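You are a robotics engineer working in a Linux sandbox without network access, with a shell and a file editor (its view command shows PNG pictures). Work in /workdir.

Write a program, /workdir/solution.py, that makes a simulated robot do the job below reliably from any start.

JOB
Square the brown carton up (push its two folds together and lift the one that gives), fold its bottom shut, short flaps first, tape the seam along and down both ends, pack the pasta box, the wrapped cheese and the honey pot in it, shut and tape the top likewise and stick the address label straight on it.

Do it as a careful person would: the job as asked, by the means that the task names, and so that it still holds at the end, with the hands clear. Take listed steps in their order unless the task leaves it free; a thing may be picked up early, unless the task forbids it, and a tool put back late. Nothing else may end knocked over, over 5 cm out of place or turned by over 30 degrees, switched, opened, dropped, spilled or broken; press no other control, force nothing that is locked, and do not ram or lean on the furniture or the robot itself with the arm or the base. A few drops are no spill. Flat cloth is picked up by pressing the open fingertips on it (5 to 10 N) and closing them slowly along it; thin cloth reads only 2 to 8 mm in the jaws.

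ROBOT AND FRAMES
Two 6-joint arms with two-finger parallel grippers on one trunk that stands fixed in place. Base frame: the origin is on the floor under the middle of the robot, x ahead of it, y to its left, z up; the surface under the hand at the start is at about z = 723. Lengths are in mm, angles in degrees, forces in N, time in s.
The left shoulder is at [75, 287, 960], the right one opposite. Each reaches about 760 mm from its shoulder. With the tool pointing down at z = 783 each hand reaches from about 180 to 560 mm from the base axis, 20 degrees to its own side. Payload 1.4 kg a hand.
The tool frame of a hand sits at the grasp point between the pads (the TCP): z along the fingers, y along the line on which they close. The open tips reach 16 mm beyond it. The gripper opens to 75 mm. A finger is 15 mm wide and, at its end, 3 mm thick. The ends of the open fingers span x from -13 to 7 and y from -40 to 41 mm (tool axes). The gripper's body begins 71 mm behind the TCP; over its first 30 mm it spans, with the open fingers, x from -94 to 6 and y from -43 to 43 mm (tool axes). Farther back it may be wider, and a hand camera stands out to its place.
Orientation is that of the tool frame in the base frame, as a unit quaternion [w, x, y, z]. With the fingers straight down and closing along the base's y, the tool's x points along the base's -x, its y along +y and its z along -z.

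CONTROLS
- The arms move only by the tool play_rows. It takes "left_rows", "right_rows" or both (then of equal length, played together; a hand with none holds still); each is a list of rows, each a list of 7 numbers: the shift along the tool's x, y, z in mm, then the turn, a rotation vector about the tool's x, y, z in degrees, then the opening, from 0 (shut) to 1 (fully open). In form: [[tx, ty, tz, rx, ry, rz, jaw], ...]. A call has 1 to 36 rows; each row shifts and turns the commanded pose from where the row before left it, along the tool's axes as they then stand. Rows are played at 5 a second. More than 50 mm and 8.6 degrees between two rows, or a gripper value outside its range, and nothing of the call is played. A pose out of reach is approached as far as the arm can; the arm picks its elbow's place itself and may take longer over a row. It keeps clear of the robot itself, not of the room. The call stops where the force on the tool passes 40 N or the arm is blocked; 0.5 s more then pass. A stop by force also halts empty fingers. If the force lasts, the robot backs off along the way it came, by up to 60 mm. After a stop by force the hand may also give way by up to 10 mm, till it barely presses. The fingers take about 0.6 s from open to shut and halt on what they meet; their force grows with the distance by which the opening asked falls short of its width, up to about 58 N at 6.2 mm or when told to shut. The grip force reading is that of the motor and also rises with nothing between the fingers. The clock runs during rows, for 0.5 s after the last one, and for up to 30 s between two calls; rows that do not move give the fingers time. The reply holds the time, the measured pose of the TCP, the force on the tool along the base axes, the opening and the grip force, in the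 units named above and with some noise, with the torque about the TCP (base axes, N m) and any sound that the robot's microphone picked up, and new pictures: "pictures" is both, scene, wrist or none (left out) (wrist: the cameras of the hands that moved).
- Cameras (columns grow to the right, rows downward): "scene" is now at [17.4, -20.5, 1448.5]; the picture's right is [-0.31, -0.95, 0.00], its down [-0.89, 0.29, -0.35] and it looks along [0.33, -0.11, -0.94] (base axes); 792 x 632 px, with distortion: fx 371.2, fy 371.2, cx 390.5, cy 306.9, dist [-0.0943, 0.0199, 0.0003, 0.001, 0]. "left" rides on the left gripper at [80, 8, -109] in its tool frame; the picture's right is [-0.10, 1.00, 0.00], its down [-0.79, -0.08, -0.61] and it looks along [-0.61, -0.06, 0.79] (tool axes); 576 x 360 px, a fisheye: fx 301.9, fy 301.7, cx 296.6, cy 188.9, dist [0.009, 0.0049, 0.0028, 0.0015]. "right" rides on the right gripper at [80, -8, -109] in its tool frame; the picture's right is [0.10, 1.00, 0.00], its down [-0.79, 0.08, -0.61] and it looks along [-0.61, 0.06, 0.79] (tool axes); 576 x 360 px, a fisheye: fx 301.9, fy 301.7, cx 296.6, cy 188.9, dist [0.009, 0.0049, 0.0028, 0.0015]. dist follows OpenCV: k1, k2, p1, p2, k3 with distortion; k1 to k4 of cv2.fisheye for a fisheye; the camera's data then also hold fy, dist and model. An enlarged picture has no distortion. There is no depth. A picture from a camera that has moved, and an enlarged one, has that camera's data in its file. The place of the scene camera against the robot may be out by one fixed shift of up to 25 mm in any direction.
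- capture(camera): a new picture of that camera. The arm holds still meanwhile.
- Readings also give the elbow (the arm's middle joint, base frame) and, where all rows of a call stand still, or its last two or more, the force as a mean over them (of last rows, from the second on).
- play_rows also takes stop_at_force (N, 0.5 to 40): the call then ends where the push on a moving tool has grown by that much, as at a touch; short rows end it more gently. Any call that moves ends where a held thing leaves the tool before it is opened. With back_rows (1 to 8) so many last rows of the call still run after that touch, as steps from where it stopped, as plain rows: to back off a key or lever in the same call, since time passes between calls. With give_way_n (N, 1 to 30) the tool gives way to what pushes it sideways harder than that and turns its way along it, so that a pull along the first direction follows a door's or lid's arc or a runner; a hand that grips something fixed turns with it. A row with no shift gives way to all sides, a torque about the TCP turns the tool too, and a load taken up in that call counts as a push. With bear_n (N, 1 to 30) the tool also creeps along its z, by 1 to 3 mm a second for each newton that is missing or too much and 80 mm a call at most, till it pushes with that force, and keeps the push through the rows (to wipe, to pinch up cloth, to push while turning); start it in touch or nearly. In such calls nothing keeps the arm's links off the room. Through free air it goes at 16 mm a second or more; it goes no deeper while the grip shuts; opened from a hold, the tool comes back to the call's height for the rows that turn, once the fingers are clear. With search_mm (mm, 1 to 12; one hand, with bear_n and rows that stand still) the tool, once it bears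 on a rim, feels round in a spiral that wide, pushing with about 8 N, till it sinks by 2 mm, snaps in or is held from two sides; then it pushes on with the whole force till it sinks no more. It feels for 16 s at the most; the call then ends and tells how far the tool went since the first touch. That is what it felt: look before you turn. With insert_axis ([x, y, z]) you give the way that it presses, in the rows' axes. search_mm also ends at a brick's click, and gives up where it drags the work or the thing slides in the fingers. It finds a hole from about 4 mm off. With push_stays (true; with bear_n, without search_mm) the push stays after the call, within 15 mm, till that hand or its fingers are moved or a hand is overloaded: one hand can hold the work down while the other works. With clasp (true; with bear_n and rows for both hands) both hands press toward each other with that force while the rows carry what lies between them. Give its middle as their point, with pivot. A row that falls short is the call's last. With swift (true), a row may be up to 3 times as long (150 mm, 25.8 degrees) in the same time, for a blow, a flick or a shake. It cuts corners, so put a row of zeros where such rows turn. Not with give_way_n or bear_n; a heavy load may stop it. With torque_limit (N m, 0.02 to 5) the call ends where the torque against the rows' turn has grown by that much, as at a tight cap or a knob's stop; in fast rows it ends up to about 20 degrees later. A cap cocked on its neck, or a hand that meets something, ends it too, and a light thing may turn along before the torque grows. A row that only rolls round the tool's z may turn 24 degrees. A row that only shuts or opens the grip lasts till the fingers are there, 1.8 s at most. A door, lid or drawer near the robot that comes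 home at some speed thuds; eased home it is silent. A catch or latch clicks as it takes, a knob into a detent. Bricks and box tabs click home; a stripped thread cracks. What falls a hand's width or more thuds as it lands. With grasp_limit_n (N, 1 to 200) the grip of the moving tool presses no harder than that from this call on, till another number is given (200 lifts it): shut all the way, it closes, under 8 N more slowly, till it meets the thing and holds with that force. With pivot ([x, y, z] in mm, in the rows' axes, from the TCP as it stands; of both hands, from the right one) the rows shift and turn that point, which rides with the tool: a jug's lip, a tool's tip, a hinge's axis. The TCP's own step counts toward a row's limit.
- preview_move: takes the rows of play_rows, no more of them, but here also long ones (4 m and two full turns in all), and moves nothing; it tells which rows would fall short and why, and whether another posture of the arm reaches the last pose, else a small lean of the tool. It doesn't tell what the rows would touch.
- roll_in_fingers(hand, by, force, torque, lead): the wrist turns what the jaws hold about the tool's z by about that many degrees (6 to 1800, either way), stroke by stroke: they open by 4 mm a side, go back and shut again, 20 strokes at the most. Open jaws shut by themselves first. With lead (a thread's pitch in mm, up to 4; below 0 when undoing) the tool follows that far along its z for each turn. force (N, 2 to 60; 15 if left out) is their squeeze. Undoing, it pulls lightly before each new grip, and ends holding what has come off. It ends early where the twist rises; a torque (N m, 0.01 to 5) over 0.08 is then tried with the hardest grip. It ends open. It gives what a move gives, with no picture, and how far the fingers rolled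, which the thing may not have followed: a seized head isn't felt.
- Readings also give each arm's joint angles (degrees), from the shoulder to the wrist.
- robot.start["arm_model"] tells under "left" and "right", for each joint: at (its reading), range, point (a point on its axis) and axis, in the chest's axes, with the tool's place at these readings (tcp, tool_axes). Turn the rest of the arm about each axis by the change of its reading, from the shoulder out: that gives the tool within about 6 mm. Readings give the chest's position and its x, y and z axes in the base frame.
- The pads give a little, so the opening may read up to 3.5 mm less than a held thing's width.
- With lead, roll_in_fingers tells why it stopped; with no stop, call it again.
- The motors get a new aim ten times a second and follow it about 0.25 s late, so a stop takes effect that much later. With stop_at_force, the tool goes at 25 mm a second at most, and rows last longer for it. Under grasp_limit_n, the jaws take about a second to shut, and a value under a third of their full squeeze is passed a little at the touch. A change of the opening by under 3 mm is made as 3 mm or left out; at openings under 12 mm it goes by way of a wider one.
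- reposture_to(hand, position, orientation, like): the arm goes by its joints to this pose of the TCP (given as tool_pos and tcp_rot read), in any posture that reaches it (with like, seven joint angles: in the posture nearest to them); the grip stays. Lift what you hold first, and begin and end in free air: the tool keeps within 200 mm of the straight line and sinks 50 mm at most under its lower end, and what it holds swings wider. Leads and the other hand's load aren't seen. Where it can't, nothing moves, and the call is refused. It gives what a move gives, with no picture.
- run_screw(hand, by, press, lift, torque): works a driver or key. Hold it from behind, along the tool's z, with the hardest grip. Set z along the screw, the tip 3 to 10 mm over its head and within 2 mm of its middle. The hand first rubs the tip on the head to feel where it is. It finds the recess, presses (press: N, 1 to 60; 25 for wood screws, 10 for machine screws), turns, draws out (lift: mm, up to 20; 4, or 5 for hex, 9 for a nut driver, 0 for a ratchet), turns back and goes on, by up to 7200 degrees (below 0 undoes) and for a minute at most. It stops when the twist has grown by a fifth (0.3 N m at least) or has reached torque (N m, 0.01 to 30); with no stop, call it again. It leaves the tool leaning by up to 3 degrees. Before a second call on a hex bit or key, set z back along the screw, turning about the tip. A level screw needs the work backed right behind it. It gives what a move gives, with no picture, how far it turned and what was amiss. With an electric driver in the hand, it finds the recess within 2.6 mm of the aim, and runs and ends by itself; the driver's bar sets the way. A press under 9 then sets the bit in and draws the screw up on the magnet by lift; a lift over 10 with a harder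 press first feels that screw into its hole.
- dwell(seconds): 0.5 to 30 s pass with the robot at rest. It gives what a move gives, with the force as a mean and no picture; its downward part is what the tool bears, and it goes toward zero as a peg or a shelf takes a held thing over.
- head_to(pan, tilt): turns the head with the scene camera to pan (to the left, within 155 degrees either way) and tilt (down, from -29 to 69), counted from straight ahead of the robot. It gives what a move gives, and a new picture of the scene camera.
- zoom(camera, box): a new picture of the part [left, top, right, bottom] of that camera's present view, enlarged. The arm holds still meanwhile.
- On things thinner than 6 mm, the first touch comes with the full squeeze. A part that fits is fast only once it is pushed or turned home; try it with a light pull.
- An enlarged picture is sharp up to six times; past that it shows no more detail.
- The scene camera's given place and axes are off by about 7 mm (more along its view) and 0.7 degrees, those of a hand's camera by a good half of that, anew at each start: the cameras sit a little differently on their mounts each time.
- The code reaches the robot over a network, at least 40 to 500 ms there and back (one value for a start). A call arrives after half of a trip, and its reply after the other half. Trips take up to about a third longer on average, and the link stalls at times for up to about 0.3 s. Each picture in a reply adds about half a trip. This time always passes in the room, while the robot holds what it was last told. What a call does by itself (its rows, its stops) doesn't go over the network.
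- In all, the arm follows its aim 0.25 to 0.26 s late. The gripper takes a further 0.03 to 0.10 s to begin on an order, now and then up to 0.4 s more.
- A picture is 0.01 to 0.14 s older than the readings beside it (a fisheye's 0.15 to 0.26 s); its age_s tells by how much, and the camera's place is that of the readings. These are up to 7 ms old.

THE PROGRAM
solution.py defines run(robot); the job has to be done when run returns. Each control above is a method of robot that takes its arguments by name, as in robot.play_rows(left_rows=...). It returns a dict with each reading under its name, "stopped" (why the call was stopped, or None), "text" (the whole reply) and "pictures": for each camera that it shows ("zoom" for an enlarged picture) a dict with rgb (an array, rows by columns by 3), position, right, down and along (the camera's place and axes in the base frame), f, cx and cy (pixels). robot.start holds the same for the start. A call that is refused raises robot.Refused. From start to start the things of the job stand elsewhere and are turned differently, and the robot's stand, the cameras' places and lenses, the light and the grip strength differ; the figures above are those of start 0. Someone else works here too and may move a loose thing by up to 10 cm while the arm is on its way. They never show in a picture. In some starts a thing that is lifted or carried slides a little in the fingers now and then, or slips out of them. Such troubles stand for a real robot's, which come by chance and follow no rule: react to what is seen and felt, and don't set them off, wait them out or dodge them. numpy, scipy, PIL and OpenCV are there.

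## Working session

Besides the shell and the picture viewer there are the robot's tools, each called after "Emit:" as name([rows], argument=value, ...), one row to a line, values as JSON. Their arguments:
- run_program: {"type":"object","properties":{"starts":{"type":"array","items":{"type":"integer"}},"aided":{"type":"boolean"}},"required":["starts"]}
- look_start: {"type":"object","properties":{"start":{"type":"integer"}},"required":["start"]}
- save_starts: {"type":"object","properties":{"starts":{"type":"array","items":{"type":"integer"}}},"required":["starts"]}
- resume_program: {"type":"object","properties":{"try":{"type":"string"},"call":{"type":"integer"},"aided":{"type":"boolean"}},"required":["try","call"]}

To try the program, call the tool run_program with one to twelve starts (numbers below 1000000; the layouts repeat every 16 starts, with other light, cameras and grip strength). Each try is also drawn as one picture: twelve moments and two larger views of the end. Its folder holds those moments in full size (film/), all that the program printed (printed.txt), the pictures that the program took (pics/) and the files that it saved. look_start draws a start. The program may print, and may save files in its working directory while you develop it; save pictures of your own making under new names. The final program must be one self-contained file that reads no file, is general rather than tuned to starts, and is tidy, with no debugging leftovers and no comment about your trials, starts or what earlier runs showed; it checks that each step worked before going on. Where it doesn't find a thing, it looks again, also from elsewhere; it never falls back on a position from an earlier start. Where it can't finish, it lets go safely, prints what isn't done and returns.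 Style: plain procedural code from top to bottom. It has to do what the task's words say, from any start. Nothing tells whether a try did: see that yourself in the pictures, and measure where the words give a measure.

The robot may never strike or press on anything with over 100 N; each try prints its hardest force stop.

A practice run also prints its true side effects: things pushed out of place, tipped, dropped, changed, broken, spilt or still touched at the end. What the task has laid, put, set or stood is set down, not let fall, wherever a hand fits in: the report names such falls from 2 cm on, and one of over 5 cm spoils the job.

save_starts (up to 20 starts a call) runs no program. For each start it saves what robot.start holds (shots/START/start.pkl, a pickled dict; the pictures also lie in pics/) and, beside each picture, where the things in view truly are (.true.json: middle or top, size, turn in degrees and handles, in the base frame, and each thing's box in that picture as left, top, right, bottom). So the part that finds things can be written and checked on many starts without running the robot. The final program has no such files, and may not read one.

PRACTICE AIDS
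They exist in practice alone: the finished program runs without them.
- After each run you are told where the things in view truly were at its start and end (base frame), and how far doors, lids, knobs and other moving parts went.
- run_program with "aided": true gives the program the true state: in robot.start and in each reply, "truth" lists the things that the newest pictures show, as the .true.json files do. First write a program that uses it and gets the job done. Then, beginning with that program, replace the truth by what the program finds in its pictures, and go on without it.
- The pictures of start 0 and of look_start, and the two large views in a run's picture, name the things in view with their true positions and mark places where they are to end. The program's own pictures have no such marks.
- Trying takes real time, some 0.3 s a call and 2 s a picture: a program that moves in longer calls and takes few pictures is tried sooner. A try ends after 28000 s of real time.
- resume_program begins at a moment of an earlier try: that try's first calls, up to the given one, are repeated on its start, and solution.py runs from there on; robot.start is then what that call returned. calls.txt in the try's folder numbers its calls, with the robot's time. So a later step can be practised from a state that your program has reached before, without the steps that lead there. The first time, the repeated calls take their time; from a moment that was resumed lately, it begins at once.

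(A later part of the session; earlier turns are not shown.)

Emit:
run_program(starts=[176,161,162,163,164,165,166,167,173,174,175,192])

```text
start 176: the program ran to its end; ended at 1730 s after 576 calls; force stops 0; side effects: none; picture: runs/123_start176/film.png
truly, at the start (base frame, mm): brown carton middle [355.0, -35.0, 725.0], turned -90.0 degrees; pasta box middle [340.0, 210.0, 750.0], turned -87.0 degrees; brown carton inside top [310.0, -35.0, 806.0], turned -90.0 degrees; wrapped cheese middle [230.0, 200.0, 740.0], turned -147.0 degrees; honey pot middle [317.0, -559.0, 751.0], turned -86.0 degrees; address label middle [480.0, 200.0, 795.0], turned -90.0 degrees; brown carton back wall middle [355.0, -195.0, 734.0], turned to 178.0 degrees (shut 90.0, open 0.0); brown carton back bottom flap middle [264.0, -195.0, 734.0], turned to 0.0 degrees (shut 90.0, open 0.0); brown carton back top flap middle [446.0, -195.0, 734.0], turned to 0.0 degrees (shut 90.0, open 0.0); brown carton front bottom flap middle [264.0, -35.0, 725.0], turned to 0.0 degrees (shut 90.0, open 0.0); brown carton front top flap middle [446.0, -35.0, 725.0], turned to 0.0 degrees (shut 90.0, open 0.0); brown carton left wall middle [355.0, 5.0, 731.0], turned to 2.0 degrees (shut 90.0, open 0.0); red tape gun middle [358.0, -420.0, 749.0], turned 0.0 degrees; brown carton left bottom flap middle [268.0, 5.0, 731.0], turned to 0.0 degrees (shut 90.0, open 0.0); brown carton left top flap middle [442.0, 5.0, 731.0], turned to 0.0 degrees (shut 90.0, open 0.0); label feeder middle [506.0, 200.0, 757.0], turned -90.0 degrees
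truly, at the end (base frame, mm): brown carton middle [384.0, 55.0, 775.0], turned 10.0 degrees; pasta box middle [427.0, -75.0, 759.0], turned 10.0 degrees; wrapped cheese middle [381.0, -6.0, 749.0], turned -170.0 degrees; honey pot middle [484.0, 11.0, 762.0], turned -75.0 degrees; address label middle [480.0, 200.0, 795.0], turned -90.0 degrees; red tape gun middle [358.0, -423.0, 749.0], turned -1.0 degrees; carton leaflet middle [649.0, -425.0, 853.0], turned -90.0 degrees; label feeder middle [506.0, 200.0, 757.0], turned -90.0 degrees; brown carton back top flap middle [419.0, -125.0, 862.0], turned to -28.9 degrees (shut 90.0, open 0.0)
truly, parts that move: brown carton back wall turns from 90 (shut) to 0 (open) degrees: 178 at the start, 45 to 178 on the way, 91 at the end; brown carton back bottom flap turns from 90 (shut) to 0 (open) degrees: 0 at the start, -5.7 to 90.8 on the way, 90 at the end; brown carton back top flap turns from 90 (shut) to 0 (open) degrees: 0 at the start, -52.7 to 5.1 on the way, -28.9 at the end; brown carton front bottom flap turns from 90 (shut) to 0 (open) degrees: 0 at the start, 0 to 90.9 on the way, 90 at the end; brown carton front top flap turns from 90 (shut) to 0 (open) degrees: 0 at the start, -48.7 to 4.6 on the way, -26.5 at the end; brown carton left wall turns from 90 (shut) to 0 (open) degrees: 2 at the start, 2 to 135 on the way, 89 at the end; brown carton left bottom flap turns from 90 (shut) to 0 (open) degrees: 0 at the start, -1 to 162.2 on the way, 89.7 at the end; brown carton left top flap turns from 90 (shut) to 0 (open) degrees: 0 at the start, 0 to 129 on the way, 78 at the end
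Trouble while folding its top shut: the near flap does not stay down.
Trouble while folding its top shut: the near flap does not stay down.
Trouble while folding its top shut: the near flap does not stay down.
Trouble while folding its top shut: the near flap does not stay down.
Trouble while folding its top shut: the near flap does not stay down.
Not done: folding its top shut, taping its top, sticking the label on.

start 161: the program ran to its end; ended at 1331 s after 506 calls; force stops 0; side effects: none; picture: runs/123_start161/film.png
truly, at the start (base frame, mm): brown carton middle [347.0, -33.0, 725.0], turned -71.0 degrees; pasta box middle [466.0, 378.0, 750.0], turned -25.0 degrees; brown carton inside top [305.0, -48.0, 806.0], turned -71.0 degrees; wrapped cheese middle [313.0, 285.0, 740.0], turned -74.0 degrees; honey pot middle [277.0, -519.0, 751.0], turned 102.0 degrees; address label middle [634.0, 184.0, 795.0], turned -87.0 degrees; brown carton front bottom flap middle [261.0, -63.0, 725.0], turned to 0.0 degrees (shut 90.0, open 0.0); brown carton back bottom flap middle [314.0, -214.0, 734.0], turned to 0.0 degrees (shut 90.0, open 0.0); brown carton back wall middle [400.0, -184.0, 734.0], turned to 178.0 degrees (shut 90.0, open 0.0); brown carton left bottom flap middle [251.0, -24.0, 731.0], turned to 0.0 degrees (shut 90.0, open 0.0); brown carton left wall middle [334.0, 5.0, 731.0], turned to 2.0 degrees (shut 90.0, open 0.0); brown carton left top flap middle [416.0, 34.0, 731.0], turned to 0.0 degrees (shut 90.0, open 0.0); brown carton front top flap middle [433.0, -3.0, 725.0], turned to 0.0 degrees (shut 90.0, open 0.0); brown carton back top flap middle [486.0, -154.0, 734.0], turned to 0.0 degrees (shut 90.0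, open 0.0); red tape gun middle [406.0, -376.0, 749.0], turned 0.0 degrees; label feeder middle [660.0, 185.0, 757.0], turned -87.0 degrees
truly, at the end (base frame, mm): brown carton middle [486.0, 76.0, 775.0], turned 15.0 degrees; wrapped cheese middle [498.0, 16.0, 750.0], turned 15.0 degrees; address label middle [497.0, 37.0, 828.0], turned -78.0 degrees; red tape gun middle [404.0, -376.0, 749.0], turned -1.0 degrees
truly, parts that move: brown carton front bottom flap turns from 90 (shut) to 0 (open) degrees: 0 at the start, 0 to 90.7 on the way, 90 at the end; brown carton back bottom flap turns from 90 (shut) to 0 (open) degrees: 0 at the start, -5.9 to 90.6 on the way, 90 at the end; brown carton back wall turns from 90 (shut) to 0 (open) degrees: 178 at the start, 45 to 178 on the way, 88.8 at the end; brown carton left bottom flap turns from 90 (shut) to 0 (open) degrees: 0 at the start, 0 to 161.8 on the way, 89.7 at the end; brown carton left wall turns from 90 (shut) to 0 (open) degrees: 2 at the start, 2 to 135 on the way, 91.2 at the end; brown carton left top flap turns from 90 (shut) to 0 (open) degrees: 0 at the start, -3.8 to 157.9 on the way, 96.2 at the end; brown carton front top flap turns from 90 (shut) to 0 (open) degrees: 0 at the start, -44.5 to 90.5 on the way, 90.3 at the end; brown carton back top flap turns from 90 (shut) to 0 (open) degrees: 0 at the start, -50.9 to 90.3 on the way, 90.1 at the end
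The carton is packed, taped and labelled.

start 162: the program ran to its end; ended at 1402 s after 541 calls; force stops 0; side effects: none; picture: runs/123_start162/film.png
truly, at the start (base frame, mm): pasta box middle [483.0, 317.0, 750.0], turned 14.0 degrees; brown carton inside top [503.0, 112.0, 806.0], turned -116.0 degrees; wrapped cheese middle [380.0, 429.0, 740.0], turned -72.0 degrees; honey pot middle [539.0, -402.0, 751.0], turned 1.0 degrees; address label middle [729.0, 291.0, 795.0], turned -79.0 degrees; brown carton right bottom flap middle [378.0, -50.0, 728.0], turned to -0.0 degrees (shut 90.0, open 0.0); brown carton back bottom flap middle [392.0, -12.0, 734.0], turned to 0.0 degrees (shut 90.0, open 0.0); brown carton back wall middle [474.0, -52.0, 734.0], turned to 178.0 degrees (shut 90.0, open 0.0); brown carton back top flap middle [556.0, -91.0, 734.0], turned to 0.0 degrees (shut 90.0, open 0.0); brown carton front bottom flap middle [461.0, 132.0, 725.0], turned to 0.0 degrees (shut 90.0, open 0.0); brown carton left bottom flap middle [482.0, 166.0, 731.0], turned to 0.0 degrees (shut 90.0, open 0.0); red tape gun middle [519.0, -293.0, 749.0], turned -1.0 degrees; brown carton left wall middle [561.0, 128.0, 731.0], turned to 2.0 degrees (shut 90.0, open 0.0); brown carton front top flap middle [626.0, 53.0, 725.0], turned to 0.0 degrees (shut 90.0, open 0.0); brown carton left top flap middle [639.0, 90.0, 731.0], turned to 0.0 degrees (shut 90.0, open 0.0)
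truly, at the end (base frame, mm): brown carton middle [489.0, 133.0, 775.0], turned 18.0 degrees; wrapped cheese middle [503.0, 75.0, 750.0], turned 18.0 degrees; address label middle [501.0, 93.0, 828.0], turned -76.0 degrees; red tape gun middle [517.0, -293.0, 749.0], turned -1.0 degrees
truly, parts that move: brown carton right bottom flap turns from 90 (shut) to 0 (open) degrees: -0 at the start, -0 to 161.5 on the way, 89.7 at the end; brown carton back bottom flap turns from 90 (shut) to 0 (open) degrees: 0 at the start, -4.4 to 90.8 on the way, 90 at the end; brown carton back wall turns from 90 (shut) to 0 (open) degrees: 178 at the start, 45 to 178 on the way, 89 at the end; brown carton back top flap turns from 90 (shut) to 0 (open) degrees: 0 at the start, -51.3 to 90.3 on the way, 90.2 at the end; brown carton front bottom flap turns from 90 (shut) to 0 (open) degrees: 0 at the start, 0 to 90.8 on the way, 90 at the end; brown carton left bottom flap turns from 90 (shut) to 0 (open) degrees: 0 at the start, 0 to 160.7 on the way, 89.7 at the end; brown carton left wall turns from 90 (shut) to 0 (open) degrees: 2 at the start, 2 to 135 on the way, 91 at the end; brown carton front top flap turns from 90 (shut) to 0 (open) degrees: 0 at the start, -51.8 to 90.5 on the way, 90.3 at the end
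The carton is packed, taped and labelled.

start 163: the program ran to its end; ended at 1432 s after 520 calls; force stops 0; side effects: none; picture: runs/123_start163/film.png
truly, at the start (base frame, mm): pasta box middle [572.0, 415.0, 750.0], turned 106.0 degrees; brown carton inside top [463.0, 145.0, 806.0], turned -100.0 degrees; wrapped cheese middle [368.0, 443.0, 740.0], turned 52.0 degrees; honey pot middle [415.0, -390.0, 751.0], turned -172.0 degrees; address label middle [760.0, 305.0, 795.0], turned -84.0 degrees; brown carton back bottom flap middle [388.0, -4.0, 734.0], turned to 0.0 degrees (shut 90.0, open 0.0); brown carton left bottom flap middle [428.0, 192.0, 731.0], turned to 0.0 degrees (shut 90.0, open 0.0); brown carton front bottom flap middle [417.0, 153.0, 725.0], turned to 0.0 degrees (shut 90.0, open 0.0); brown carton back wall middle [478.0, -21.0, 734.0], turned to 178.0 degrees (shut 90.0, open 0.0); brown carton left wall middle [514.0, 176.0, 731.0], turned to 2.0 degrees (shut 90.0, open 0.0); brown carton back top flap middle [568.0, -37.0, 734.0], turned to 0.0 degrees (shut 90.0, open 0.0); brown carton left top flap middle [600.0, 161.0, 731.0], turned to 0.0 degrees (shut 90.0, open 0.0); brown carton front top flap middle [596.0, 120.0, 725.0], turned to 0.0 degrees (shut 90.0, open 0.0); red tape gun middle [524.0, -251.0, 749.0], turned -4.0 degrees
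truly, at the end (base frame, mm): brown carton middle [491.0, 137.0, 775.0], turned 18.0 degrees; wrapped cheese middle [506.0, 79.0, 750.0], turned 18.0 degrees; address label middle [504.0, 99.0, 828.0], turned -73.0 degrees; red tape gun middle [527.0, -252.0, 749.0], turned -5.0 degrees
truly, parts that move: brown carton back bottom flap turns from 90 (shut) to 0 (open) degrees: 0 at the start, -4.5 to 91 on the way, 90 at the end; brown carton left bottom flap turns from 90 (shut) to 0 (open) degrees: 0 at the start, 0 to 161.4 on the way, 89.7 at the end; brown carton front bottom flap turns from 90 (shut) to 0 (open) degrees: 0 at the start, 0 to 91.1 on the way, 90 at the end; brown carton back wall turns from 90 (shut) to 0 (open) degrees: 178 at the start, 45 to 178 on the way, 90.4 at the end; brown carton left wall turns from 90 (shut) to 0 (open) degrees: 2 at the start, 2 to 135 on the way, 89.6 at the end; brown carton back top flap turns from 90 (shut) to 0 (open) degrees: 0 at the start, -48.3 to 90.3 on the way, 90.1 at the end; brown carton left top flap turns from 90 (shut) to 0 (open) degrees: 0 at the start, -3.7 to 161.5 on the way, 98.6 at the end; brown carton front top flap turns from 90 (shut) to 0 (open) degrees: 0 at the start, -52.4 to 90.7 on the way, 90.3 at the end
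The carton is packed, taped and labelled.

start 164: the program ran to its end; ended at 1325 s after 524 calls; force stops 0; side effects: none; picture: runs/123_start164/film.png
truly, at the start (base frame, mm): pasta box middle [370.0, 260.0, 750.0], turned -82.0 degrees; brown carton inside top [337.0, -29.0, 806.0], turned -99.0 degrees; wrapped cheese middle [320.0, 405.0, 740.0], turned -13.0 degrees; honey pot middle [408.0, -543.0, 751.0], turned -33.0 degrees; address label middle [562.0, 274.0, 795.0], turned -70.0 degrees; red tape gun middle [398.0, -394.0, 749.0], turned 9.0 degrees; brown carton left bottom flap middle [301.0, 17.0, 731.0], turned to 0.0 degrees (shut 90.0, open 0.0); brown carton left wall middle [387.0, 4.0, 731.0], turned to 2.0 degrees (shut 90.0, open 0.0); brown carton front bottom flap middle [291.0, -22.0, 725.0], turned to 0.0 degrees (shut 90.0, open 0.0); brown carton right bottom flap middle [264.0, -220.0, 728.0], turned to -0.0 degrees (shut 90.0, open 0.0); brown carton right wall middle [351.0, -234.0, 728.0], turned to 2.0 degrees (shut 90.0, open 0.0); brown carton left top flap middle [474.0, -9.0, 731.0], turned to 0.0 degrees (shut 90.0, open 0.0); brown carton back bottom flap middle [267.0, -180.0, 734.0], turned to 0.0 degrees (shut 90.0, open 0.0); brown carton back wall middle [357.0, -194.0, 734.0], turned to 178.0 degrees (shut 90.0, open 0.0); brown carton front top flap middle [471.0, -50.0, 725.0], turned to 0.0 degrees (shut 90.0, open 0.0); brown carton back top flap middle [447.0, -208.0, 734.0], turned to 0.0 degrees (shut 90.0, open 0.0)
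truly, at the end (base frame, mm): brown carton middle [482.0, 75.0, 775.0], turned 14.0 degrees; wrapped cheese middle [493.0, 17.0, 750.0], turned 14.0 degrees; address label middle [492.0, 38.0, 828.0], turned -75.0 degrees; red tape gun middle [397.0, -406.0, 749.0], turned 0.0 degrees; label feeder middle [586.0, 283.0, 757.0], turned -70.0 degrees
truly, parts that move: brown carton left bottom flap turns from 90 (shut) to 0 (open) degrees: 0 at the start, 0 to 161.7 on the way, 89.7 at the end; brown carton left wall turns from 90 (shut) to 0 (open) degrees: 2 at the start, 2 to 135 on the way, 91.2 at the end; brown carton front bottom flap turns from 90 (shut) to 0 (open) degrees: 0 at the start, 0 to 90.7 on the way, 90 at the end; brown carton right bottom flap turns from 90 (shut) to 0 (open) degrees: -0 at the start, -0 to 159.2 on the way, 89.7 at the end; brown carton right wall turns from 90 (shut) to 0 (open) degrees: 2 at the start, 2 to 93 on the way, 91.2 at the end; brown carton left top flap turns from 90 (shut) to 0 (open) degrees: 0 at the start, -3.7 to 158.6 on the way, 96.7 at the end; brown carton back bottom flap turns from 90 (shut) to 0 (open) degrees: 0 at the start, -5.1 to 90.6 on the way, 90 at the end; brown carton back wall turns from 90 (shut) to 0 (open) degrees: 178 at the start, 45 to 178 on the way, 88.8 at the end
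The carton is packed, taped and labelled.

start 165: the program ran to its end; ended at 1299 s after 508 calls; force stops 0; side effects: none; picture: runs/123_start165/film.png
truly, at the start (base frame, mm): brown carton middle [347.0, 25.0, 725.0], turned -69.0 degrees; pasta box middle [386.0, 385.0, 750.0], turned -60.0 degrees; brown carton inside top [306.0, 9.0, 806.0], turned -69.0 degrees; wrapped cheese middle [281.0, 316.0, 740.0], turned -72.0 degrees; honey pot middle [280.0, -481.0, 751.0], turned 53.0 degrees; address label middle [569.0, 311.0, 795.0], turned -81.0 degrees; brown carton front bottom flap middle [262.0, -8.0, 725.0], turned to 0.0 degrees (shut 90.0, open 0.0); brown carton left bottom flap middle [251.0, 30.0, 731.0], turned to 0.0 degrees (shut 90.0, open 0.0); brown carton left wall middle [333.0, 62.0, 731.0], turned to 2.0 degrees (shut 90.0, open 0.0); brown carton back bottom flap middle [321.0, -157.0, 734.0], turned to 0.0 degrees (shut 90.0, open 0.0); brown carton back wall middle [406.0, -124.0, 734.0], turned to 178.0 degrees (shut 90.0, open 0.0); brown carton left top flap middle [414.0, 94.0, 731.0], turned to 0.0 degrees (shut 90.0, open 0.0); brown carton front top flap middle [432.0, 58.0, 725.0], turned to 0.0 degrees (shut 90.0, open 0.0); brown carton back top flap middle [491.0, -91.0, 734.0], turned to 0.0 degrees (shut 90.0, open 0.0); label feeder middle [595.0, 315.0, 757.0], turned -81.0 degrees; red tape gun middle [411.0, -343.0, 749.0], turned -4.0 degrees
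truly, at the end (base frame, mm): brown carton middle [492.0, 136.0, 775.0], turned 15.0 degrees; wrapped cheese middle [508.0, 78.0, 750.0], turned 15.0 degrees; address label middle [504.0, 97.0, 828.0], turned -75.0 degrees; red tape gun middle [413.0, -343.0, 749.0], turned -4.0 degrees; label feeder middle [595.0, 316.0, 757.0], turned -81.0 degrees
truly, parts that move: brown carton front bottom flap turns from 90 (shut) to 0 (open) degrees: 0 at the start, 0 to 91 on the way, 90 at the end; brown carton left bottom flap turns from 90 (shut) to 0 (open) degrees: 0 at the start, 0 to 163.1 on the way, 89.7 at the end; brown carton left wall turns from 90 (shut) to 0 (open) degrees: 2 at the start, 2 to 135 on the way, 89.5 at the end; brown carton back bottom flap turns from 90 (shut) to 0 (open) degrees: 0 at the start, -5 to 90.9 on the way, 90 at the end; brown carton back wall turns from 90 (shut) to 0 (open) degrees: 178 at the start, 45 to 178 on the way, 90.5 at the end; brown carton left top flap turns from 90 (shut) to 0 (open) degrees: 0 at the start, -2.6 to 161.1 on the way, 98.3 at the end; brown carton front top flap turns from 90 (shut) to 0 (open) degrees: 0 at the start, -50.5 to 90.7 on the way, 90.3 at the end; brown carton back top flap turns from 90 (shut) to 0 (open) degrees: 0 at the start, -50.5 to 90.3 on the way, 90.1 at the end
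The carton is packed, taped and labelled.

start 166: the program ran to its end; ended at 1545 s after 528 calls; force stops 0; side effects: none; picture: runs/123_start166/film.png
truly, at the start (base frame, mm): brown carton middle [367.0, 33.0, 725.0], turned -83.0 degrees; pasta box middle [402.0, 379.0, 750.0], turned 109.0 degrees; brown carton inside top [323.0, 27.0, 806.0], turned -83.0 degrees; wrapped cheese middle [276.0, 313.0, 740.0], turned -92.0 degrees; honey pot middle [313.0, -483.0, 751.0], turned 83.0 degrees; address label middle [539.0, 347.0, 795.0], turned -113.0 degrees; brown carton front bottom flap middle [277.0, 22.0, 725.0], turned to 0.0 degrees (shut 90.0, open 0.0); brown carton back bottom flap middle [296.0, -137.0, 734.0], turned to 0.0 degrees (shut 90.0, open 0.0); brown carton left bottom flap middle [276.0, 62.0, 731.0], turned to 0.0 degrees (shut 90.0, open 0.0); brown carton back wall middle [386.0, -126.0, 734.0], turned to 178.0 degrees (shut 90.0, open 0.0); brown carton left wall middle [362.0, 73.0, 731.0], turned to 2.0 degrees (shut 90.0, open 0.0); brown carton front top flap middle [458.0, 44.0, 725.0], turned to 0.0 degrees (shut 90.0, open 0.0); brown carton back top flap middle [477.0, -115.0, 734.0], turned to 0.0 degrees (shut 90.0, open 0.0); brown carton left top flap middle [449.0, 83.0, 731.0], turned to 0.0 degrees (shut 90.0, open 0.0); red tape gun middle [418.0, -325.0, 749.0], turned -1.0 degrees; label feeder middle [563.0, 337.0, 757.0], turned -113.0 degrees
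truly, at the end (base frame, mm): brown carton middle [490.0, 135.0, 775.0], turned 17.0 degrees; wrapped cheese middle [504.0, 76.0, 750.0], turned -164.0 degrees; address label middle [502.0, 96.0, 828.0], turned -72.0 degrees; red tape gun middle [419.0, -326.0, 749.0], turned -1.0 degrees; label feeder middle [563.0, 337.0, 757.0], turned -113.0 degrees
truly, parts that move: brown carton front bottom flap turns from 90 (shut) to 0 (open) degrees: 0 at the start, 0 to 90.9 on the way, 90 at the end; brown carton back bottom flap turns from 90 (shut) to 0 (open) degrees: 0 at the start, -5 to 90.8 on the way, 90 at the end; brown carton left bottom flap turns from 90 (shut) to 0 (open) degrees: 0 at the start, 0 to 160.9 on the way, 89.7 at the end; brown carton back wall turns from 90 (shut) to 0 (open) degrees: 178 at the start, 45 to 178 on the way, 90.1 at the end; brown carton left wall turns from 90 (shut) to 0 (open) degrees: 2 at the start, 2 to 135 on the way, 89.9 at the end; brown carton front top flap turns from 90 (shut) to 0 (open) degrees: 0 at the start, -50.1 to 90.6 on the way, 90.3 at the end; brown carton back top flap turns from 90 (shut) to 0 (open) degrees: 0 at the start, -50.5 to 90.3 on the way, 90.1 at the end; brown carton left top flap turns from 90 (shut) to 0 (open) degrees: 0 at the start, -4.1 to 163.1 on the way, 99.6 at the end
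The carton is packed, taped and labelled.

start 167: the program ran to its end; ended at 1797 s after 601 calls; force stops 0; side effects: none; picture: runs/123_start167/film.png
truly, at the start (base frame, mm): brown carton middle [317.0, 16.0, 725.0], turned -84.0 degrees; pasta box middle [403.0, 271.0, 750.0], turned 16.0 degrees; brown carton inside top [273.0, 11.0, 806.0], turned -84.0 degrees; wrapped cheese middle [271.0, 322.0, 740.0], turned -164.0 degrees; honey pot middle [339.0, -452.0, 751.0], turned 59.0 degrees; address label middle [564.0, 333.0, 795.0], turned -112.0 degrees; brown carton back wall middle [334.0, -143.0, 734.0], turned to 178.0 degrees (shut 90.0, open 0.0); brown carton back bottom flap middle [243.0, -153.0, 734.0], turned to 0.0 degrees (shut 90.0, open 0.0); brown carton back top flap middle [425.0, -133.0, 734.0], turned to 0.0 degrees (shut 90.0, open 0.0); brown carton left top flap middle [400.0, 65.0, 731.0], turned to 0.0 degrees (shut 90.0, open 0.0); brown carton left wall middle [313.0, 56.0, 731.0], turned to 2.0 degrees (shut 90.0, open 0.0); brown carton front bottom flap middle [226.0, 6.0, 725.0], turned to 0.0 degrees (shut 90.0, open 0.0); brown carton front top flap middle [408.0, 26.0, 725.0], turned to 0.0 degrees (shut 90.0, open 0.0); brown carton left bottom flap middle [226.0, 47.0, 731.0], turned to 0.0 degrees (shut 90.0, open 0.0); red tape gun middle [408.0, -320.0, 749.0], turned 0.0 degrees; label feeder middle [588.0, 324.0, 757.0], turned -112.0 degrees
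truly, at the end (base frame, mm): brown carton middle [495.0, 132.0, 775.0], turned 17.0 degrees; wrapped cheese middle [504.0, 73.0, 749.0], turned -163.0 degrees; address label middle [509.0, 89.0, 828.0], turned -73.0 degrees; red tape gun middle [410.0, -322.0, 749.0], turned -1.0 degrees; label feeder middle [588.0, 324.0, 757.0], turned -112.0 degrees
truly, parts that move: brown carton back wall turns from 90 (shut) to 0 (open) degrees: 178 at the start, 45.9 to 178 on the way, 90 at the end; brown carton back bottom flap turns from 90 (shut) to 0 (open) degrees: 0 at the start, -5.3 to 90.9 on the way, 90 at the end; brown carton back top flap turns from 90 (shut) to 0 (open) degrees: 0 at the start, -50.6 to 90.3 on the way, 90.1 at the end; brown carton left top flap turns from 90 (shut) to 0 (open) degrees: 0 at the start, -2.1 to 172 on the way, 105.2 at the end; brown carton left wall turns from 90 (shut) to 0 (open) degrees: 2 at the start, 2 to 134.1 on the way, 90 at the end; brown carton front bottom flap turns from 90 (shut) to 0 (open) degrees: 0 at the start, 0 to 90.9 on the way, 90 at the end; brown carton front top flap turns from 90 (shut) to 0 (open) degrees: 0 at the start, -52.8 to 90.6 on the way, 90.3 at the end; brown carton left bottom flap turns from 90 (shut) to 0 (open) degrees: 0 at the start, 0 to 160.4 on the way, 89.7 at the end
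Trouble while folding its top shut: the near flap does not stay down.
Trouble while taping its top: the right hand has lost its hold.
The carton is packed, taped and labelled.

start 173: the program ran to its end; ended at 1487 s after 603 calls; force stops 2, the hardest at 44 N; side effects: none; picture: runs/123_start173/film.png
truly, at the start (base frame, mm): pasta box middle [471.0, 286.0, 750.0], turned 88.0 degrees; brown carton inside top [410.0, 65.0, 806.0], turned -90.0 degrees; wrapped cheese middle [341.0, 289.0, 740.0], turned 23.0 degrees; honey pot middle [375.0, -431.0, 751.0], turned 39.0 degrees; address label middle [580.0, 300.0, 795.0], turned -90.0 degrees; brown carton back bottom flap middle [364.0, -95.0, 734.0], turned to 0.0 degrees (shut 90.0, open 0.0); brown carton back wall middle [455.0, -95.0, 734.0], turned to 178.0 degrees (shut 90.0, open 0.0); brown carton front bottom flap middle [364.0, 65.0, 725.0], turned to 0.0 degrees (shut 90.0, open 0.0); brown carton left bottom flap middle [368.0, 105.0, 731.0], turned to 0.0 degrees (shut 90.0, open 0.0); brown carton left wall middle [455.0, 105.0, 731.0], turned to 2.0 degrees (shut 90.0, open 0.0); brown carton back top flap middle [546.0, -95.0, 734.0], turned to 0.0 degrees (shut 90.0, open 0.0); red tape gun middle [459.0, -320.0, 749.0], turned 0.0 degrees; brown carton front top flap middle [546.0, 65.0, 725.0], turned to 0.0 degrees (shut 90.0, open 0.0); brown carton left top flap middle [542.0, 105.0, 731.0], turned to 0.0 degrees (shut 90.0, open 0.0); label feeder middle [606.0, 300.0, 757.0], turned -90.0 degrees
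truly, at the end (base frame, mm): brown carton middle [372.0, 78.0, 775.0], turned 23.0 degrees; wrapped cheese middle [396.0, 21.0, 750.0], turned 23.0 degrees; address label middle [580.0, 300.0, 795.0], turned -90.0 degrees; red tape gun middle [460.0, -319.0, 749.0], turned 1.0 degrees; label feeder middle [606.0, 300.0, 757.0], turned -90.0 degrees
truly, parts that move: brown carton back bottom flap turns from 90 (shut) to 0 (open) degrees: 0 at the start, -5.6 to 90.7 on the way, 90 at the end; brown carton back wall turns from 90 (shut) to 0 (open) degrees: 178 at the start, 45 to 178 on the way, 91.5 at the end; brown carton front bottom flap turns from 90 (shut) to 0 (open) degrees: 0 at the start, 0 to 90.7 on the way, 90 at the end; brown carton left bottom flap turns from 90 (shut) to 0 (open) degrees: 0 at the start, 0 to 160.3 on the way, 89.7 at the end; brown carton left wall turns from 90 (shut) to 0 (open) degrees: 2 at the start, 2 to 135 on the way, 88.5 at the end; brown carton back top flap turns from 90 (shut) to 0 (open) degrees: 0 at the start, -50.4 to 90.3 on the way, 90.3 at the end; brown carton front top flap turns from 90 (shut) to 0 (open) degrees: 0 at the start, -46.1 to 90.6 on the way, 90.3 at the end; brown carton left top flap turns from 90 (shut) to 0 (open) degrees: 0 at the start, -2.8 to 159.9 on the way, 97.1 at the end
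Trouble while taping its top: stopped in row 11 (left hand): the force on the tool passed its limit at 42 N (the readings are from after the stop); the commanded pose is now the measured one.
Trouble while taping its top: stopped in row 4 (left hand): the force on the tool passed its limit at 44 N (the readings are from after the stop); the commanded pose is now the measured one.
Trouble while taping its top: the left arm finds no way.
Trouble while taping its top: the right hand has lost its hold.
Trouble while taping its top: the left arm finds no way.
Not done: taping its top, sticking the label on.

start 174: the program ran to its end; ended at 1331 s after 512 calls; force stops 0; side effects: none; picture: runs/123_start174/film.png
truly, at the start (base frame, mm): brown carton middle [405.0, 65.0, 725.0], turned -90.0 degrees; pasta box middle [424.0, 338.0, 750.0], turned 160.0 degrees; brown carton inside top [360.0, 65.0, 806.0], turned -90.0 degrees; wrapped cheese middle [283.0, 407.0, 740.0], turned 38.0 degrees; honey pot middle [325.0, -448.0, 751.0], turned -25.0 degrees; address label middle [530.0, 300.0, 795.0], turned -90.0 degrees; brown carton back bottom flap middle [314.0, -95.0, 734.0], turned to 0.0 degrees (shut 90.0, open 0.0); brown carton front bottom flap middle [314.0, 65.0, 725.0], turned to 0.0 degrees (shut 90.0, open 0.0); brown carton back wall middle [405.0, -95.0, 734.0], turned to 178.0 degrees (shut 90.0, open 0.0); brown carton left bottom flap middle [318.0, 105.0, 731.0], turned to 0.0 degrees (shut 90.0, open 0.0); brown carton left wall middle [405.0, 105.0, 731.0], turned to 2.0 degrees (shut 90.0, open 0.0); brown carton back top flap middle [496.0, -95.0, 734.0], turned to 0.0 degrees (shut 90.0, open 0.0); brown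 carton front top flap middle [496.0, 65.0, 725.0], turned to 0.0 degrees (shut 90.0, open 0.0); brown carton left top flap middle [492.0, 105.0, 731.0], turned to 0.0 degrees (shut 90.0, open 0.0); label feeder middle [556.0, 300.0, 757.0], turned -90.0 degrees; red tape gun middle [408.0, -320.0, 749.0], turned 0.0 degrees
truly, at the end (base frame, mm): brown carton middle [485.0, 133.0, 775.0], turned 20.0 degrees; wrapped cheese middle [502.0, 74.0, 750.0], turned 20.0 degrees; address label middle [496.0, 95.0, 828.0], turned -70.0 degrees; red tape gun middle [409.0, -320.0, 749.0], turned 0.0 degrees; label feeder middle [556.0, 300.0, 757.0], turned -90.0 degrees
truly, parts that move: brown carton back bottom flap turns from 90 (shut) to 0 (open) degrees: 0 at the start, -6.1 to 90.6 on the way, 90 at the end; brown carton front bottom flap turns from 90 (shut) to 0 (open) degrees: 0 at the start, 0 to 90.7 on the way, 90 at the end; brown carton back wall turns from 90 (shut) to 0 (open) degrees: 178 at the start, 45 to 178 on the way, 88.6 at the end; brown carton left bottom flap turns from 90 (shut) to 0 (open) degrees: 0 at the start, 0 to 161.2 on the way, 89.7 at the end; brown carton left wall turns from 90 (shut) to 0 (open) degrees: 2 at the start, 2 to 135 on the way, 91.4 at the end; brown carton back top flap turns from 90 (shut) to 0 (open) degrees: 0 at the start, -51.4 to 90.3 on the way, 90.1 at the end; brown carton front top flap turns from 90 (shut) to 0 (open) degrees: 0 at the start, -50.2 to 90.5 on the way, 90.3 at the end; brown carton left top flap turns from 90 (shut) to 0 (open) degrees: 0 at the start, -6.1 to 162 on the way, 98.9 at the end
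The carton is packed, taped and labelled.

start 175: the program ran to its end; ended at 1362 s after 511 calls; force stops 0; side effects: none; picture: runs/123_start175/film.png
truly, at the start (base frame, mm): pasta box middle [294.0, 333.0, 750.0], turned 56.0 degrees; brown carton inside top [389.0, 115.0, 806.0], turned -98.0 degrees; wrapped cheese middle [317.0, 467.0, 740.0], turned -90.0 degrees; honey pot middle [435.0, -445.0, 751.0], turned 113.0 degrees; address label middle [511.0, 359.0, 795.0], turned -82.0 degrees; brown carton back bottom flap middle [322.0, -37.0, 734.0], turned to 0.0 degrees (shut 90.0, open 0.0); brown carton left bottom flap middle [352.0, 161.0, 731.0], turned to 0.0 degrees (shut 90.0, open 0.0); brown carton back wall middle [412.0, -49.0, 734.0], turned to 178.0 degrees (shut 90.0, open 0.0); brown carton front bottom flap middle [343.0, 121.0, 725.0], turned to 0.0 degrees (shut 90.0, open 0.0); brown carton left wall middle [439.0, 149.0, 731.0], turned to 2.0 degrees (shut 90.0, open 0.0); brown carton back top flap middle [503.0, -61.0, 734.0], turned to 0.0 degrees (shut 90.0, open 0.0); label feeder middle [537.0, 363.0, 757.0], turned -82.0 degrees; brown carton left top flap middle [526.0, 137.0, 731.0], turned to 0.0 degrees (shut 90.0, open 0.0); brown carton front top flap middle [524.0, 97.0, 725.0], turned to 0.0 degrees (shut 90.0, open 0.0); red tape gun middle [429.0, -296.0, 749.0], turned -1.0 degrees
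truly, at the end (base frame, mm): brown carton middle [485.0, 139.0, 775.0], turned 18.0 degrees; wrapped cheese middle [500.0, 79.0, 750.0], turned -162.0 degrees; address label middle [497.0, 101.0, 828.0], turned -73.0 degrees; red tape gun middle [428.0, -294.0, 749.0], turned -1.0 degrees; label feeder middle [537.0, 363.0, 757.0], turned -82.0 degrees
truly, parts that move: brown carton back bottom flap turns from 90 (shut) to 0 (open) degrees: 0 at the start, -5.3 to 90.9 on the way, 90 at the end; brown carton left bottom flap turns from 90 (shut) to 0 (open) degrees: 0 at the start, -1.1 to 163.3 on the way, 89.7 at the end; brown carton back wall turns from 90 (shut) to 0 (open) degrees: 178 at the start, 45 to 178 on the way, 89.9 at the end; brown carton front bottom flap turns from 90 (shut) to 0 (open) degrees: 0 at the start, 0 to 91 on the way, 90 at the end; brown carton left wall turns from 90 (shut) to 0 (open) degrees: 2 at the start, 2 to 135 on the way, 90.1 at the end; brown carton back top flap turns from 90 (shut) to 0 (open) degrees: 0 at the start, -48.4 to 90.3 on the way, 90.1 at the end; brown carton left top flap turns from 90 (shut) to 0 (open) degrees: 0 at the start, -2.9 to 162.7 on the way, 99.3 at the end; brown carton front top flap turns from 90 (shut) to 0 (open) degrees: 0 at the start, -55 to 90.6 on the way, 90.3 at the end
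The carton is packed, taped and labelled.

start 192: the program ran to its end; ended at 959 s after 349 calls; force stops 4, the hardest at 44 N; side effects: none; picture: runs/123_start192/film.png
truly, at the start (base frame, mm): brown carton middle [355.0, -35.0, 725.0], turned -90.0 degrees; pasta box middle [340.0, 210.0, 750.0], turned -87.0 degrees; brown carton inside top [310.0, -35.0, 806.0], turned -90.0 degrees; wrapped cheese middle [230.0, 200.0, 740.0], turned -147.0 degrees; honey pot middle [317.0, -559.0, 751.0], turned -86.0 degrees; address label middle [480.0, 200.0, 795.0], turned -90.0 degrees; brown carton left bottom flap middle [268.0, 5.0, 731.0], turned to 0.0 degrees (shut 90.0, open 0.0); brown carton left wall middle [355.0, 5.0, 731.0], turned to 2.0 degrees (shut 90.0, open 0.0); brown carton back wall middle [355.0, -195.0, 734.0], turned to 178.0 degrees (shut 90.0, open 0.0); brown carton back bottom flap middle [264.0, -195.0, 734.0], turned to 0.0 degrees (shut 90.0, open 0.0); label feeder middle [506.0, 200.0, 757.0], turned -90.0 degrees; brown carton front bottom flap middle [264.0, -35.0, 725.0], turned to 0.0 degrees (shut 90.0, open 0.0); brown carton left top flap middle [442.0, 5.0, 731.0], turned to 0.0 degrees (shut 90.0, open 0.0); brown carton back top flap middle [446.0, -195.0, 734.0], turned to 0.0 degrees (shut 90.0, open 0.0); brown carton front top flap middle [446.0, -35.0, 725.0], turned to 0.0 degrees (shut 90.0, open 0.0); red tape gun middle [358.0, -420.0, 749.0], turned 0.0 degrees
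truly, at the end (base frame, mm): brown carton middle [324.0, -165.0, 854.0], turned -173.0 degrees; pasta box middle [340.0, 210.0, 750.0], turned -87.0 degrees; brown carton inside top [334.0, -246.0, 898.0], turned -173.0 degrees; wrapped cheese middle [230.0, 200.0, 740.0], turned -147.0 degrees; honey pot middle [317.0, -559.0, 751.0], turned -86.0 degrees; address label middle [480.0, 200.0, 795.0], turned -90.0 degrees; brown carton back wall middle [351.0, -327.0, 854.0], turned to 87.7 degrees (shut 90.0, open 0.0); brown carton back bottom flap middle [346.0, -286.0, 904.0], turned to 90.5 degrees (shut 90.0, open 0.0); red tape gun middle [277.0, -451.0, 749.0], turned 2.0 degrees; brown carton right bottom flap middle [256.0, -255.0, 894.0], turned to 99.8 degrees (shut 90.0, open 0.0); brown carton right wall middle [216.0, -261.0, 854.0], turned to 92.3 degrees (shut 90.0, open 0.0); brown carton left bottom flap middle [419.0, -237.0, 893.0], turned to 100.1 degrees (shut 90.0, open 0.0); brown carton back top flap middle [350.0, -320.0, 763.0], turned to 8.9 degrees (shut 90.0, open 0.0); brown carton front bottom flap middle [329.0, -206.0, 904.0], turned to 90.5 degrees (shut 90.0, open 0.0); brown carton left wall middle [458.0, -231.0, 854.0], turned to 92.3 degrees (shut 90.0, open 0.0); brown carton right top flap middle [217.0, -261.0, 766.0], turned to 1.4 degrees (shut 90.0, open 0.0)
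truly, parts that move: brown carton left bottom flap turns from 90 (shut) to 0 (open) degrees: 0 at the start, 0 to 164.3 on the way, 100.1 at the end; brown carton left wall turns from 90 (shut) to 0 (open) degrees: 2 at the start, 2 to 135 on the way, 92.3 at the end; brown carton back wall turns from 90 (shut) to 0 (open) degrees: 178 at the start, 45 to 178 on the way, 87.7 at the end; brown carton back bottom flap turns from 90 (shut) to 0 (open) degrees: 0 at the start, -4.7 to 93.6 on the way, 90.5 at the end; brown carton front bottom flap turns from 90 (shut) to 0 (open) degrees: 0 at the start, 0 to 90.8 on the way, 90.5 at the end; brown carton left top flap turns from 90 (shut) to 0 (open) degrees: 0 at the start, -2.9 to 0 on the way, -1.5 at the end; brown carton back top flap turns from 90 (shut) to 0 (open) degrees: 0 at the start, -4.4 to 19.2 on the way, 8.9 at the end; brown carton front top flap turns from 90 (shut) to 0 (open) degrees: 0 at the start, -19.2 to 6.5 on the way, -8 at the end
Trouble while taping its bottom: stopped in row 14 (left hand): the force on the tool passed its limit at 44 N (the readings are from after the stop); the commanded pose is now the measured one.
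Trouble while taping its bottom: stopped in row 3 (left hand): the force on the tool passed its limit at 42 N (the readings are from after the stop); the commanded pose is now the measured one.
Trouble while taping its bottom: stopped in row 5 (left hand): the force on the tool passed its limit at 42 N (the readings are from after the stop); the commanded pose is now the measured one.
Trouble while taping its bottom: stopped in row 4 (left hand): the force on the tool passed its limit at 42 N (the readings are from after the stop); the commanded pose is now the measured one.
Trouble while taping its bottom: the right arm finds no way.
Not done: taping its bottom, turning it over, packing it, folding its top shut, taping its top, sticking the label on.
```

```bash
cd /workdir; cat dev/seq.py; for s in 192 173; do echo == $s; wc -l runs/123_start$s/calls.txt; grep -n "stop\|Refus\|refus\|leant" runs/123_start$s/calls.txt | cut -c1-220 | head -12; done; sed -n 185,215p runs/123_start192/calls.txt | cut -c1-200
```

```text
import glob,json,sys
for d in sys.argv[1:]:
    o=[]
    for f in sorted(glob.glob(f'/workdir/runs/{d}/pics/*.json')):
        n=f.split('/')[-1][:-5]
        if 280<int(n[:3])<480:
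            c=json.load(open(f)); o.append(n[:5]+(':%d'%c['f'] if 'zoom' in n else ''))
    print(d,' '.join(o))
== 192
349 runs/123_start192/calls.txt
== 173
603 runs/123_start173/calls.txt
185 536.5 s play_rows
186 538.4 s play_rows
187 540.1 s play_rows
188 544.2 s play_rows
189 546.4 s play_rows
190 548.2 s play_rows
191 550.3 s play_rows
192 552.9 s play_rows
193 556.4 s play_rows
194 558.2 s play_rows
195 560.0 s play_rows
196 562.3 s play_rows
197 571.1 s play_rows
198 579.2 s play_rows
199 580.2 s play_rows
200 583.5 s play_rows
201 585.1 s play_rows
202 586.5 s play_rows
203 589.5 s play_rows
204 592.1 s play_rows
205 594.8 s play_rows
206 598.1 s play_rows
207 599.2 s reposture_to
208 602.7 s play_rows
209 603.0 s zoom
210 605.7 s zoom
211 630.2 s zoom
212 631.1 s zoom
213 631.6 s zoom
214 633.1 s zoom
215 637.3 s play_rows
```

View /workdir/runs/123_start192/film.png

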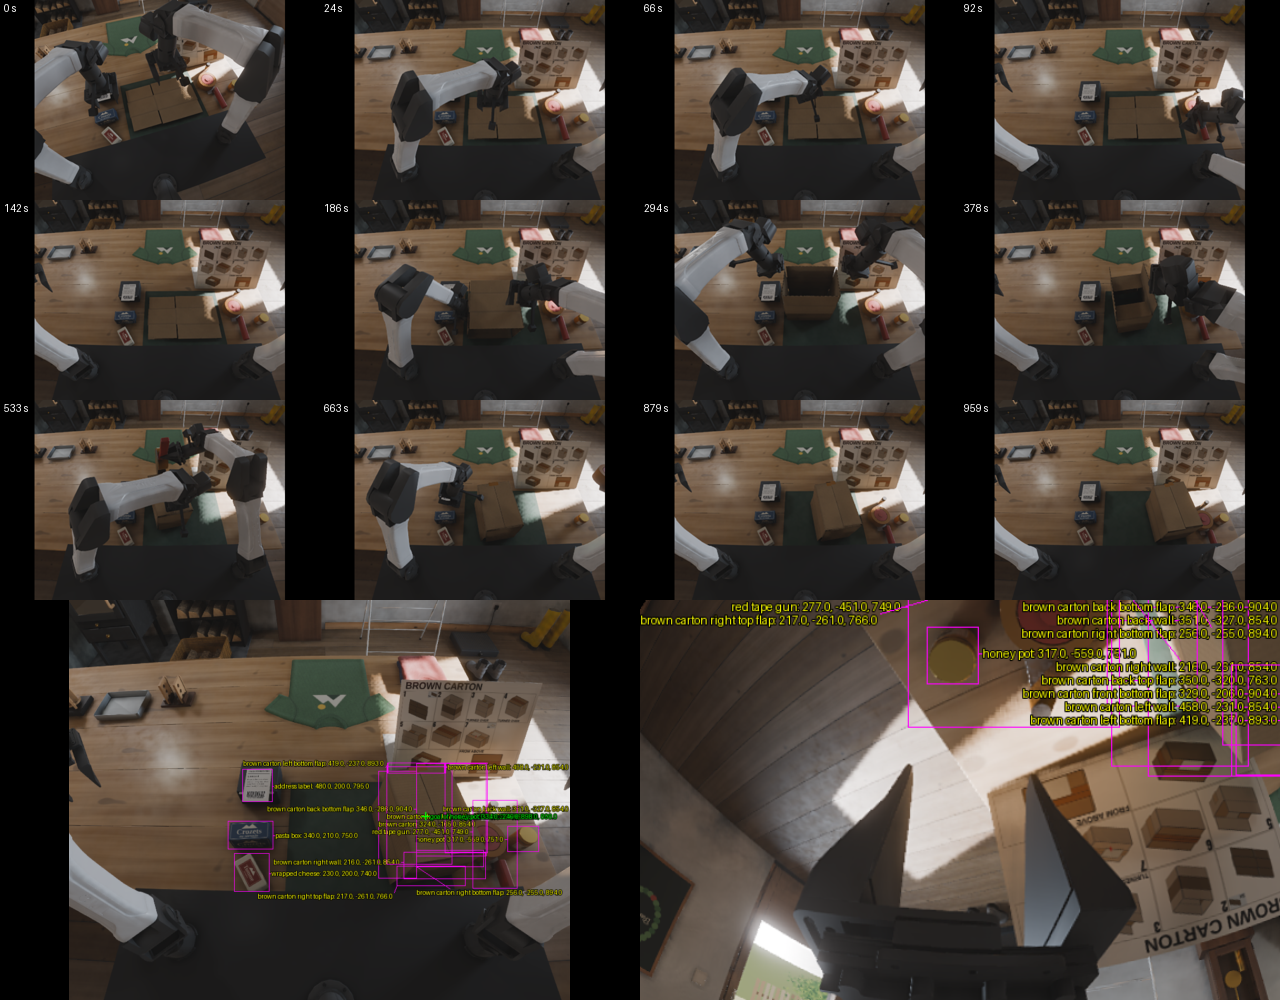

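```bash
cd /workdir && ls runs/123_start192/ runs/123_start192/film; ls runs/123_start192/pics | grep png | awk -F_ '$1>125' | tr '\n' ' '; echo; sed -n 140,186p runs/123_start192/calls.txt | awk '{printf "%s:%s:%s  ",$1,$2,substr($4,1,4)}'; echo; ls runs/123_start173/pics | grep png | awk -F_ '$1>395' | tr '\n' ' '; sed -n 410,520p runs/123_start173/calls.txt | awk '{printf "%s:%s:%s  ",$1,$2,substr($4,1,4)}'
```

```text
runs/123_start192/:
calls.txt
film
film.png
pics
printed.txt
solution.py

runs/123_start192/film:
00_0s.png
01_24s.png
02_66s.png
03_92s.png
04_142s.png
05_186s.png
06_294s.png
07_378s.png
08_533s.png
09_663s.png
10_879s.png
11_959s.png
130_zoom.png 134_zoom.png 149_zoom.png 152_zoom.png 162_zoom.png 164_zoom.png 175_zoom.png 179_zoom.png 191_zoom.png 192_zoom.png 193_zoom.png 195_right.png 201_right.png 203_right.png 205_zoom.png 210_zoom.png 214_right.png 249_zoom.png 250_zoom.png 251_zoom.png 253_zoom.png 254_zoom.png 255_zoom.png 257_right.png 263_right.png 265_right.png 267_zoom.png 285_zoom.png 286_zoom.png 288_zoom.png 289_zoom.png 291_right.png 297_right.png 299_right.png 301_zoom.png 322_zoom.png 323_zoom.png 324_zoom.png 325_zoom.png 328_right.png 333_right.png 335_right.png 337_zoom.png 338_zoom.png 339_zoom.png 360_zoom.png 361_zoom.png 362_zoom.png 364_zoom.png 365_zoom.png 367_right.png 374_right.png 376_right.png 378_zoom.png 386_zoom.png 
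140:408.2:play  141:412.2:play  142:412.5:zoom  143:419.4:play  144:423.4:play  145:423.7:zoom  146:426.1:play  147:427.8:play  148:429.6:play  149:431.4:play  150:433.3:play  151:435.0:play  152:453.9:dwel  153:456.9:play  154:461.5:play  155:465.7:play  156:466.0:zoom  157:468.0:zoom  158:469.4:zoom  159:473.5:play  160:473.8:capt  161:476.8:play  162:478.4:play  163:480.0:play  164:482.0:play  165:482.3:capt  166:487.3:play  167:487.6:capt  168:490.9:play  169:491.3:zoom  170:498.7:play  171:500.4:play  172:505.0:play  173:505.3:zoom  174:514.1:play  175:517.3:play  176:520.1:play  177:520.4:capt  178:524.0:play  179:525.6:play  180:527.3:play  181:528.9:play  182:530.5:play  183:533.3:play  184:534.9:play  185:536.5:play  186:538.4:play  
396_zoom.png 398_right.png 401_right.png 407_zoom.png 421_zoom.png 422_zoom.png 424_zoom.png 437_zoom.png 440_zoom.png 455_zoom.png 469_zoom.png 470_zoom.png 471_zoom.png 473_right.png 478_right.png 481_right.png 483_zoom.png 487_zoom.png 490_right.png 528_zoom.png 529_zoom.png 530_zoom.png 531_zoom.png 533_right.png 538_right.png 541_right.png 543_zoom.png 546_right.png 576_zoom.png 577_zoom.png 578_zoom.png 579_zoom.png 581_right.png 584_right.png 586_right.png 588_zoom.png 591_right.png 607_zoom.png 608_zoom.png 609_zoom.png 610_zoom.png 612_right.png 616_right.png 625_zoom.png 626_zoom.png 627_zoom.png 628_zoom.png 629_zoom.png 631_right.png 635_right.png 637_right.png 640_zoom.png 643_right.png 410:1045.1:play  411:1046.7:play  412:1048.2:play  413:1049.6:play  414:1051.0:play  415:1069.5:dwel  416:1072.3:play  417:1075.0:play  418:1079.0:play  419:1083.6:play  420:1083.6:zoom  421:1085.3:zoom  422:1086.5:zoom  423:1090.9:play  424:1090.9:capt  425:1093.6:play  426:1095.0:play  427:1096.3:play  428:1098.1:play  429:1098.1:capt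  430:1102.5:play  431:1102.6:capt  432:1106.2:play  433:1106.3:zoom  434:1113.3:play  435:1114.7:play  436:1119.2:play  437:1119.3:zoom  438:1127.3:play  439:1129.9:play  440:1130.0:capt  441:1133.2:play  442:1134.5:play  443:1135.9:play  444:1137.2:play  445:1138.6:play  446:1141.2:play  447:1142.5:play  448:1143.9:play  449:1145.5:play  450:1147.2:play  451:1151.0:play  452:1153.1:play  453:1154.6:play  454:1156.2:play  455:1158.6:play  456:1163.5:play  457:1165.3:play  458:1166.7:play  459:1168.2:play  460:1170.9:play  461:1172.5:play  462:1174.0:play  463:1176.6:play  464:1181.5:play  465:1182.3:repo  466:1187.6:play  467:1190.4:play  468:1191.8:play  469:1193.1:play  470:1194.3:play  471:1195.8:play  472:1198.0:play  473:1200.8:play  474:1203.6:play  475:1204.3:repo  476:1207.3:play  477:1207.4:zoom  478:1210.0:zoom  479:1210.2:zoom  480:1211.4:zoom  481:1215.8:play  482:1215.8:capt  483:1218.5:play  484:1219.8:play  485:1221.2:play  486:1223.2:play  487:1223.2:capt  488:1227.6:play  489:1227.7:capt  490:1231.3:play  491:1231.3:zoom  492:1240.7:play  493:1242.1:play  494:1242.1:capt  495:1244.0:play  496:1245.3:play  497:1248.3:play  498:1250.7:play  499:1260.7:play  500:1265.2:play  501:1267.0:play  502:1268.6:play  503:1269.9:play  504:1271.3:play  505:1272.7:play  506:1274.2:play  507:1275.5:play  508:1277.0:play  509:1278.6:play  510:1281.2:play  511:1286.0:play  512:1286.7:repo  513:1292.1:play  514:1294.9:play  515:1296.2:play  516:1297.4:play  517:1299.0:play  518:1301.1:play  519:1303.9:play  520:1306.9:play  
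```

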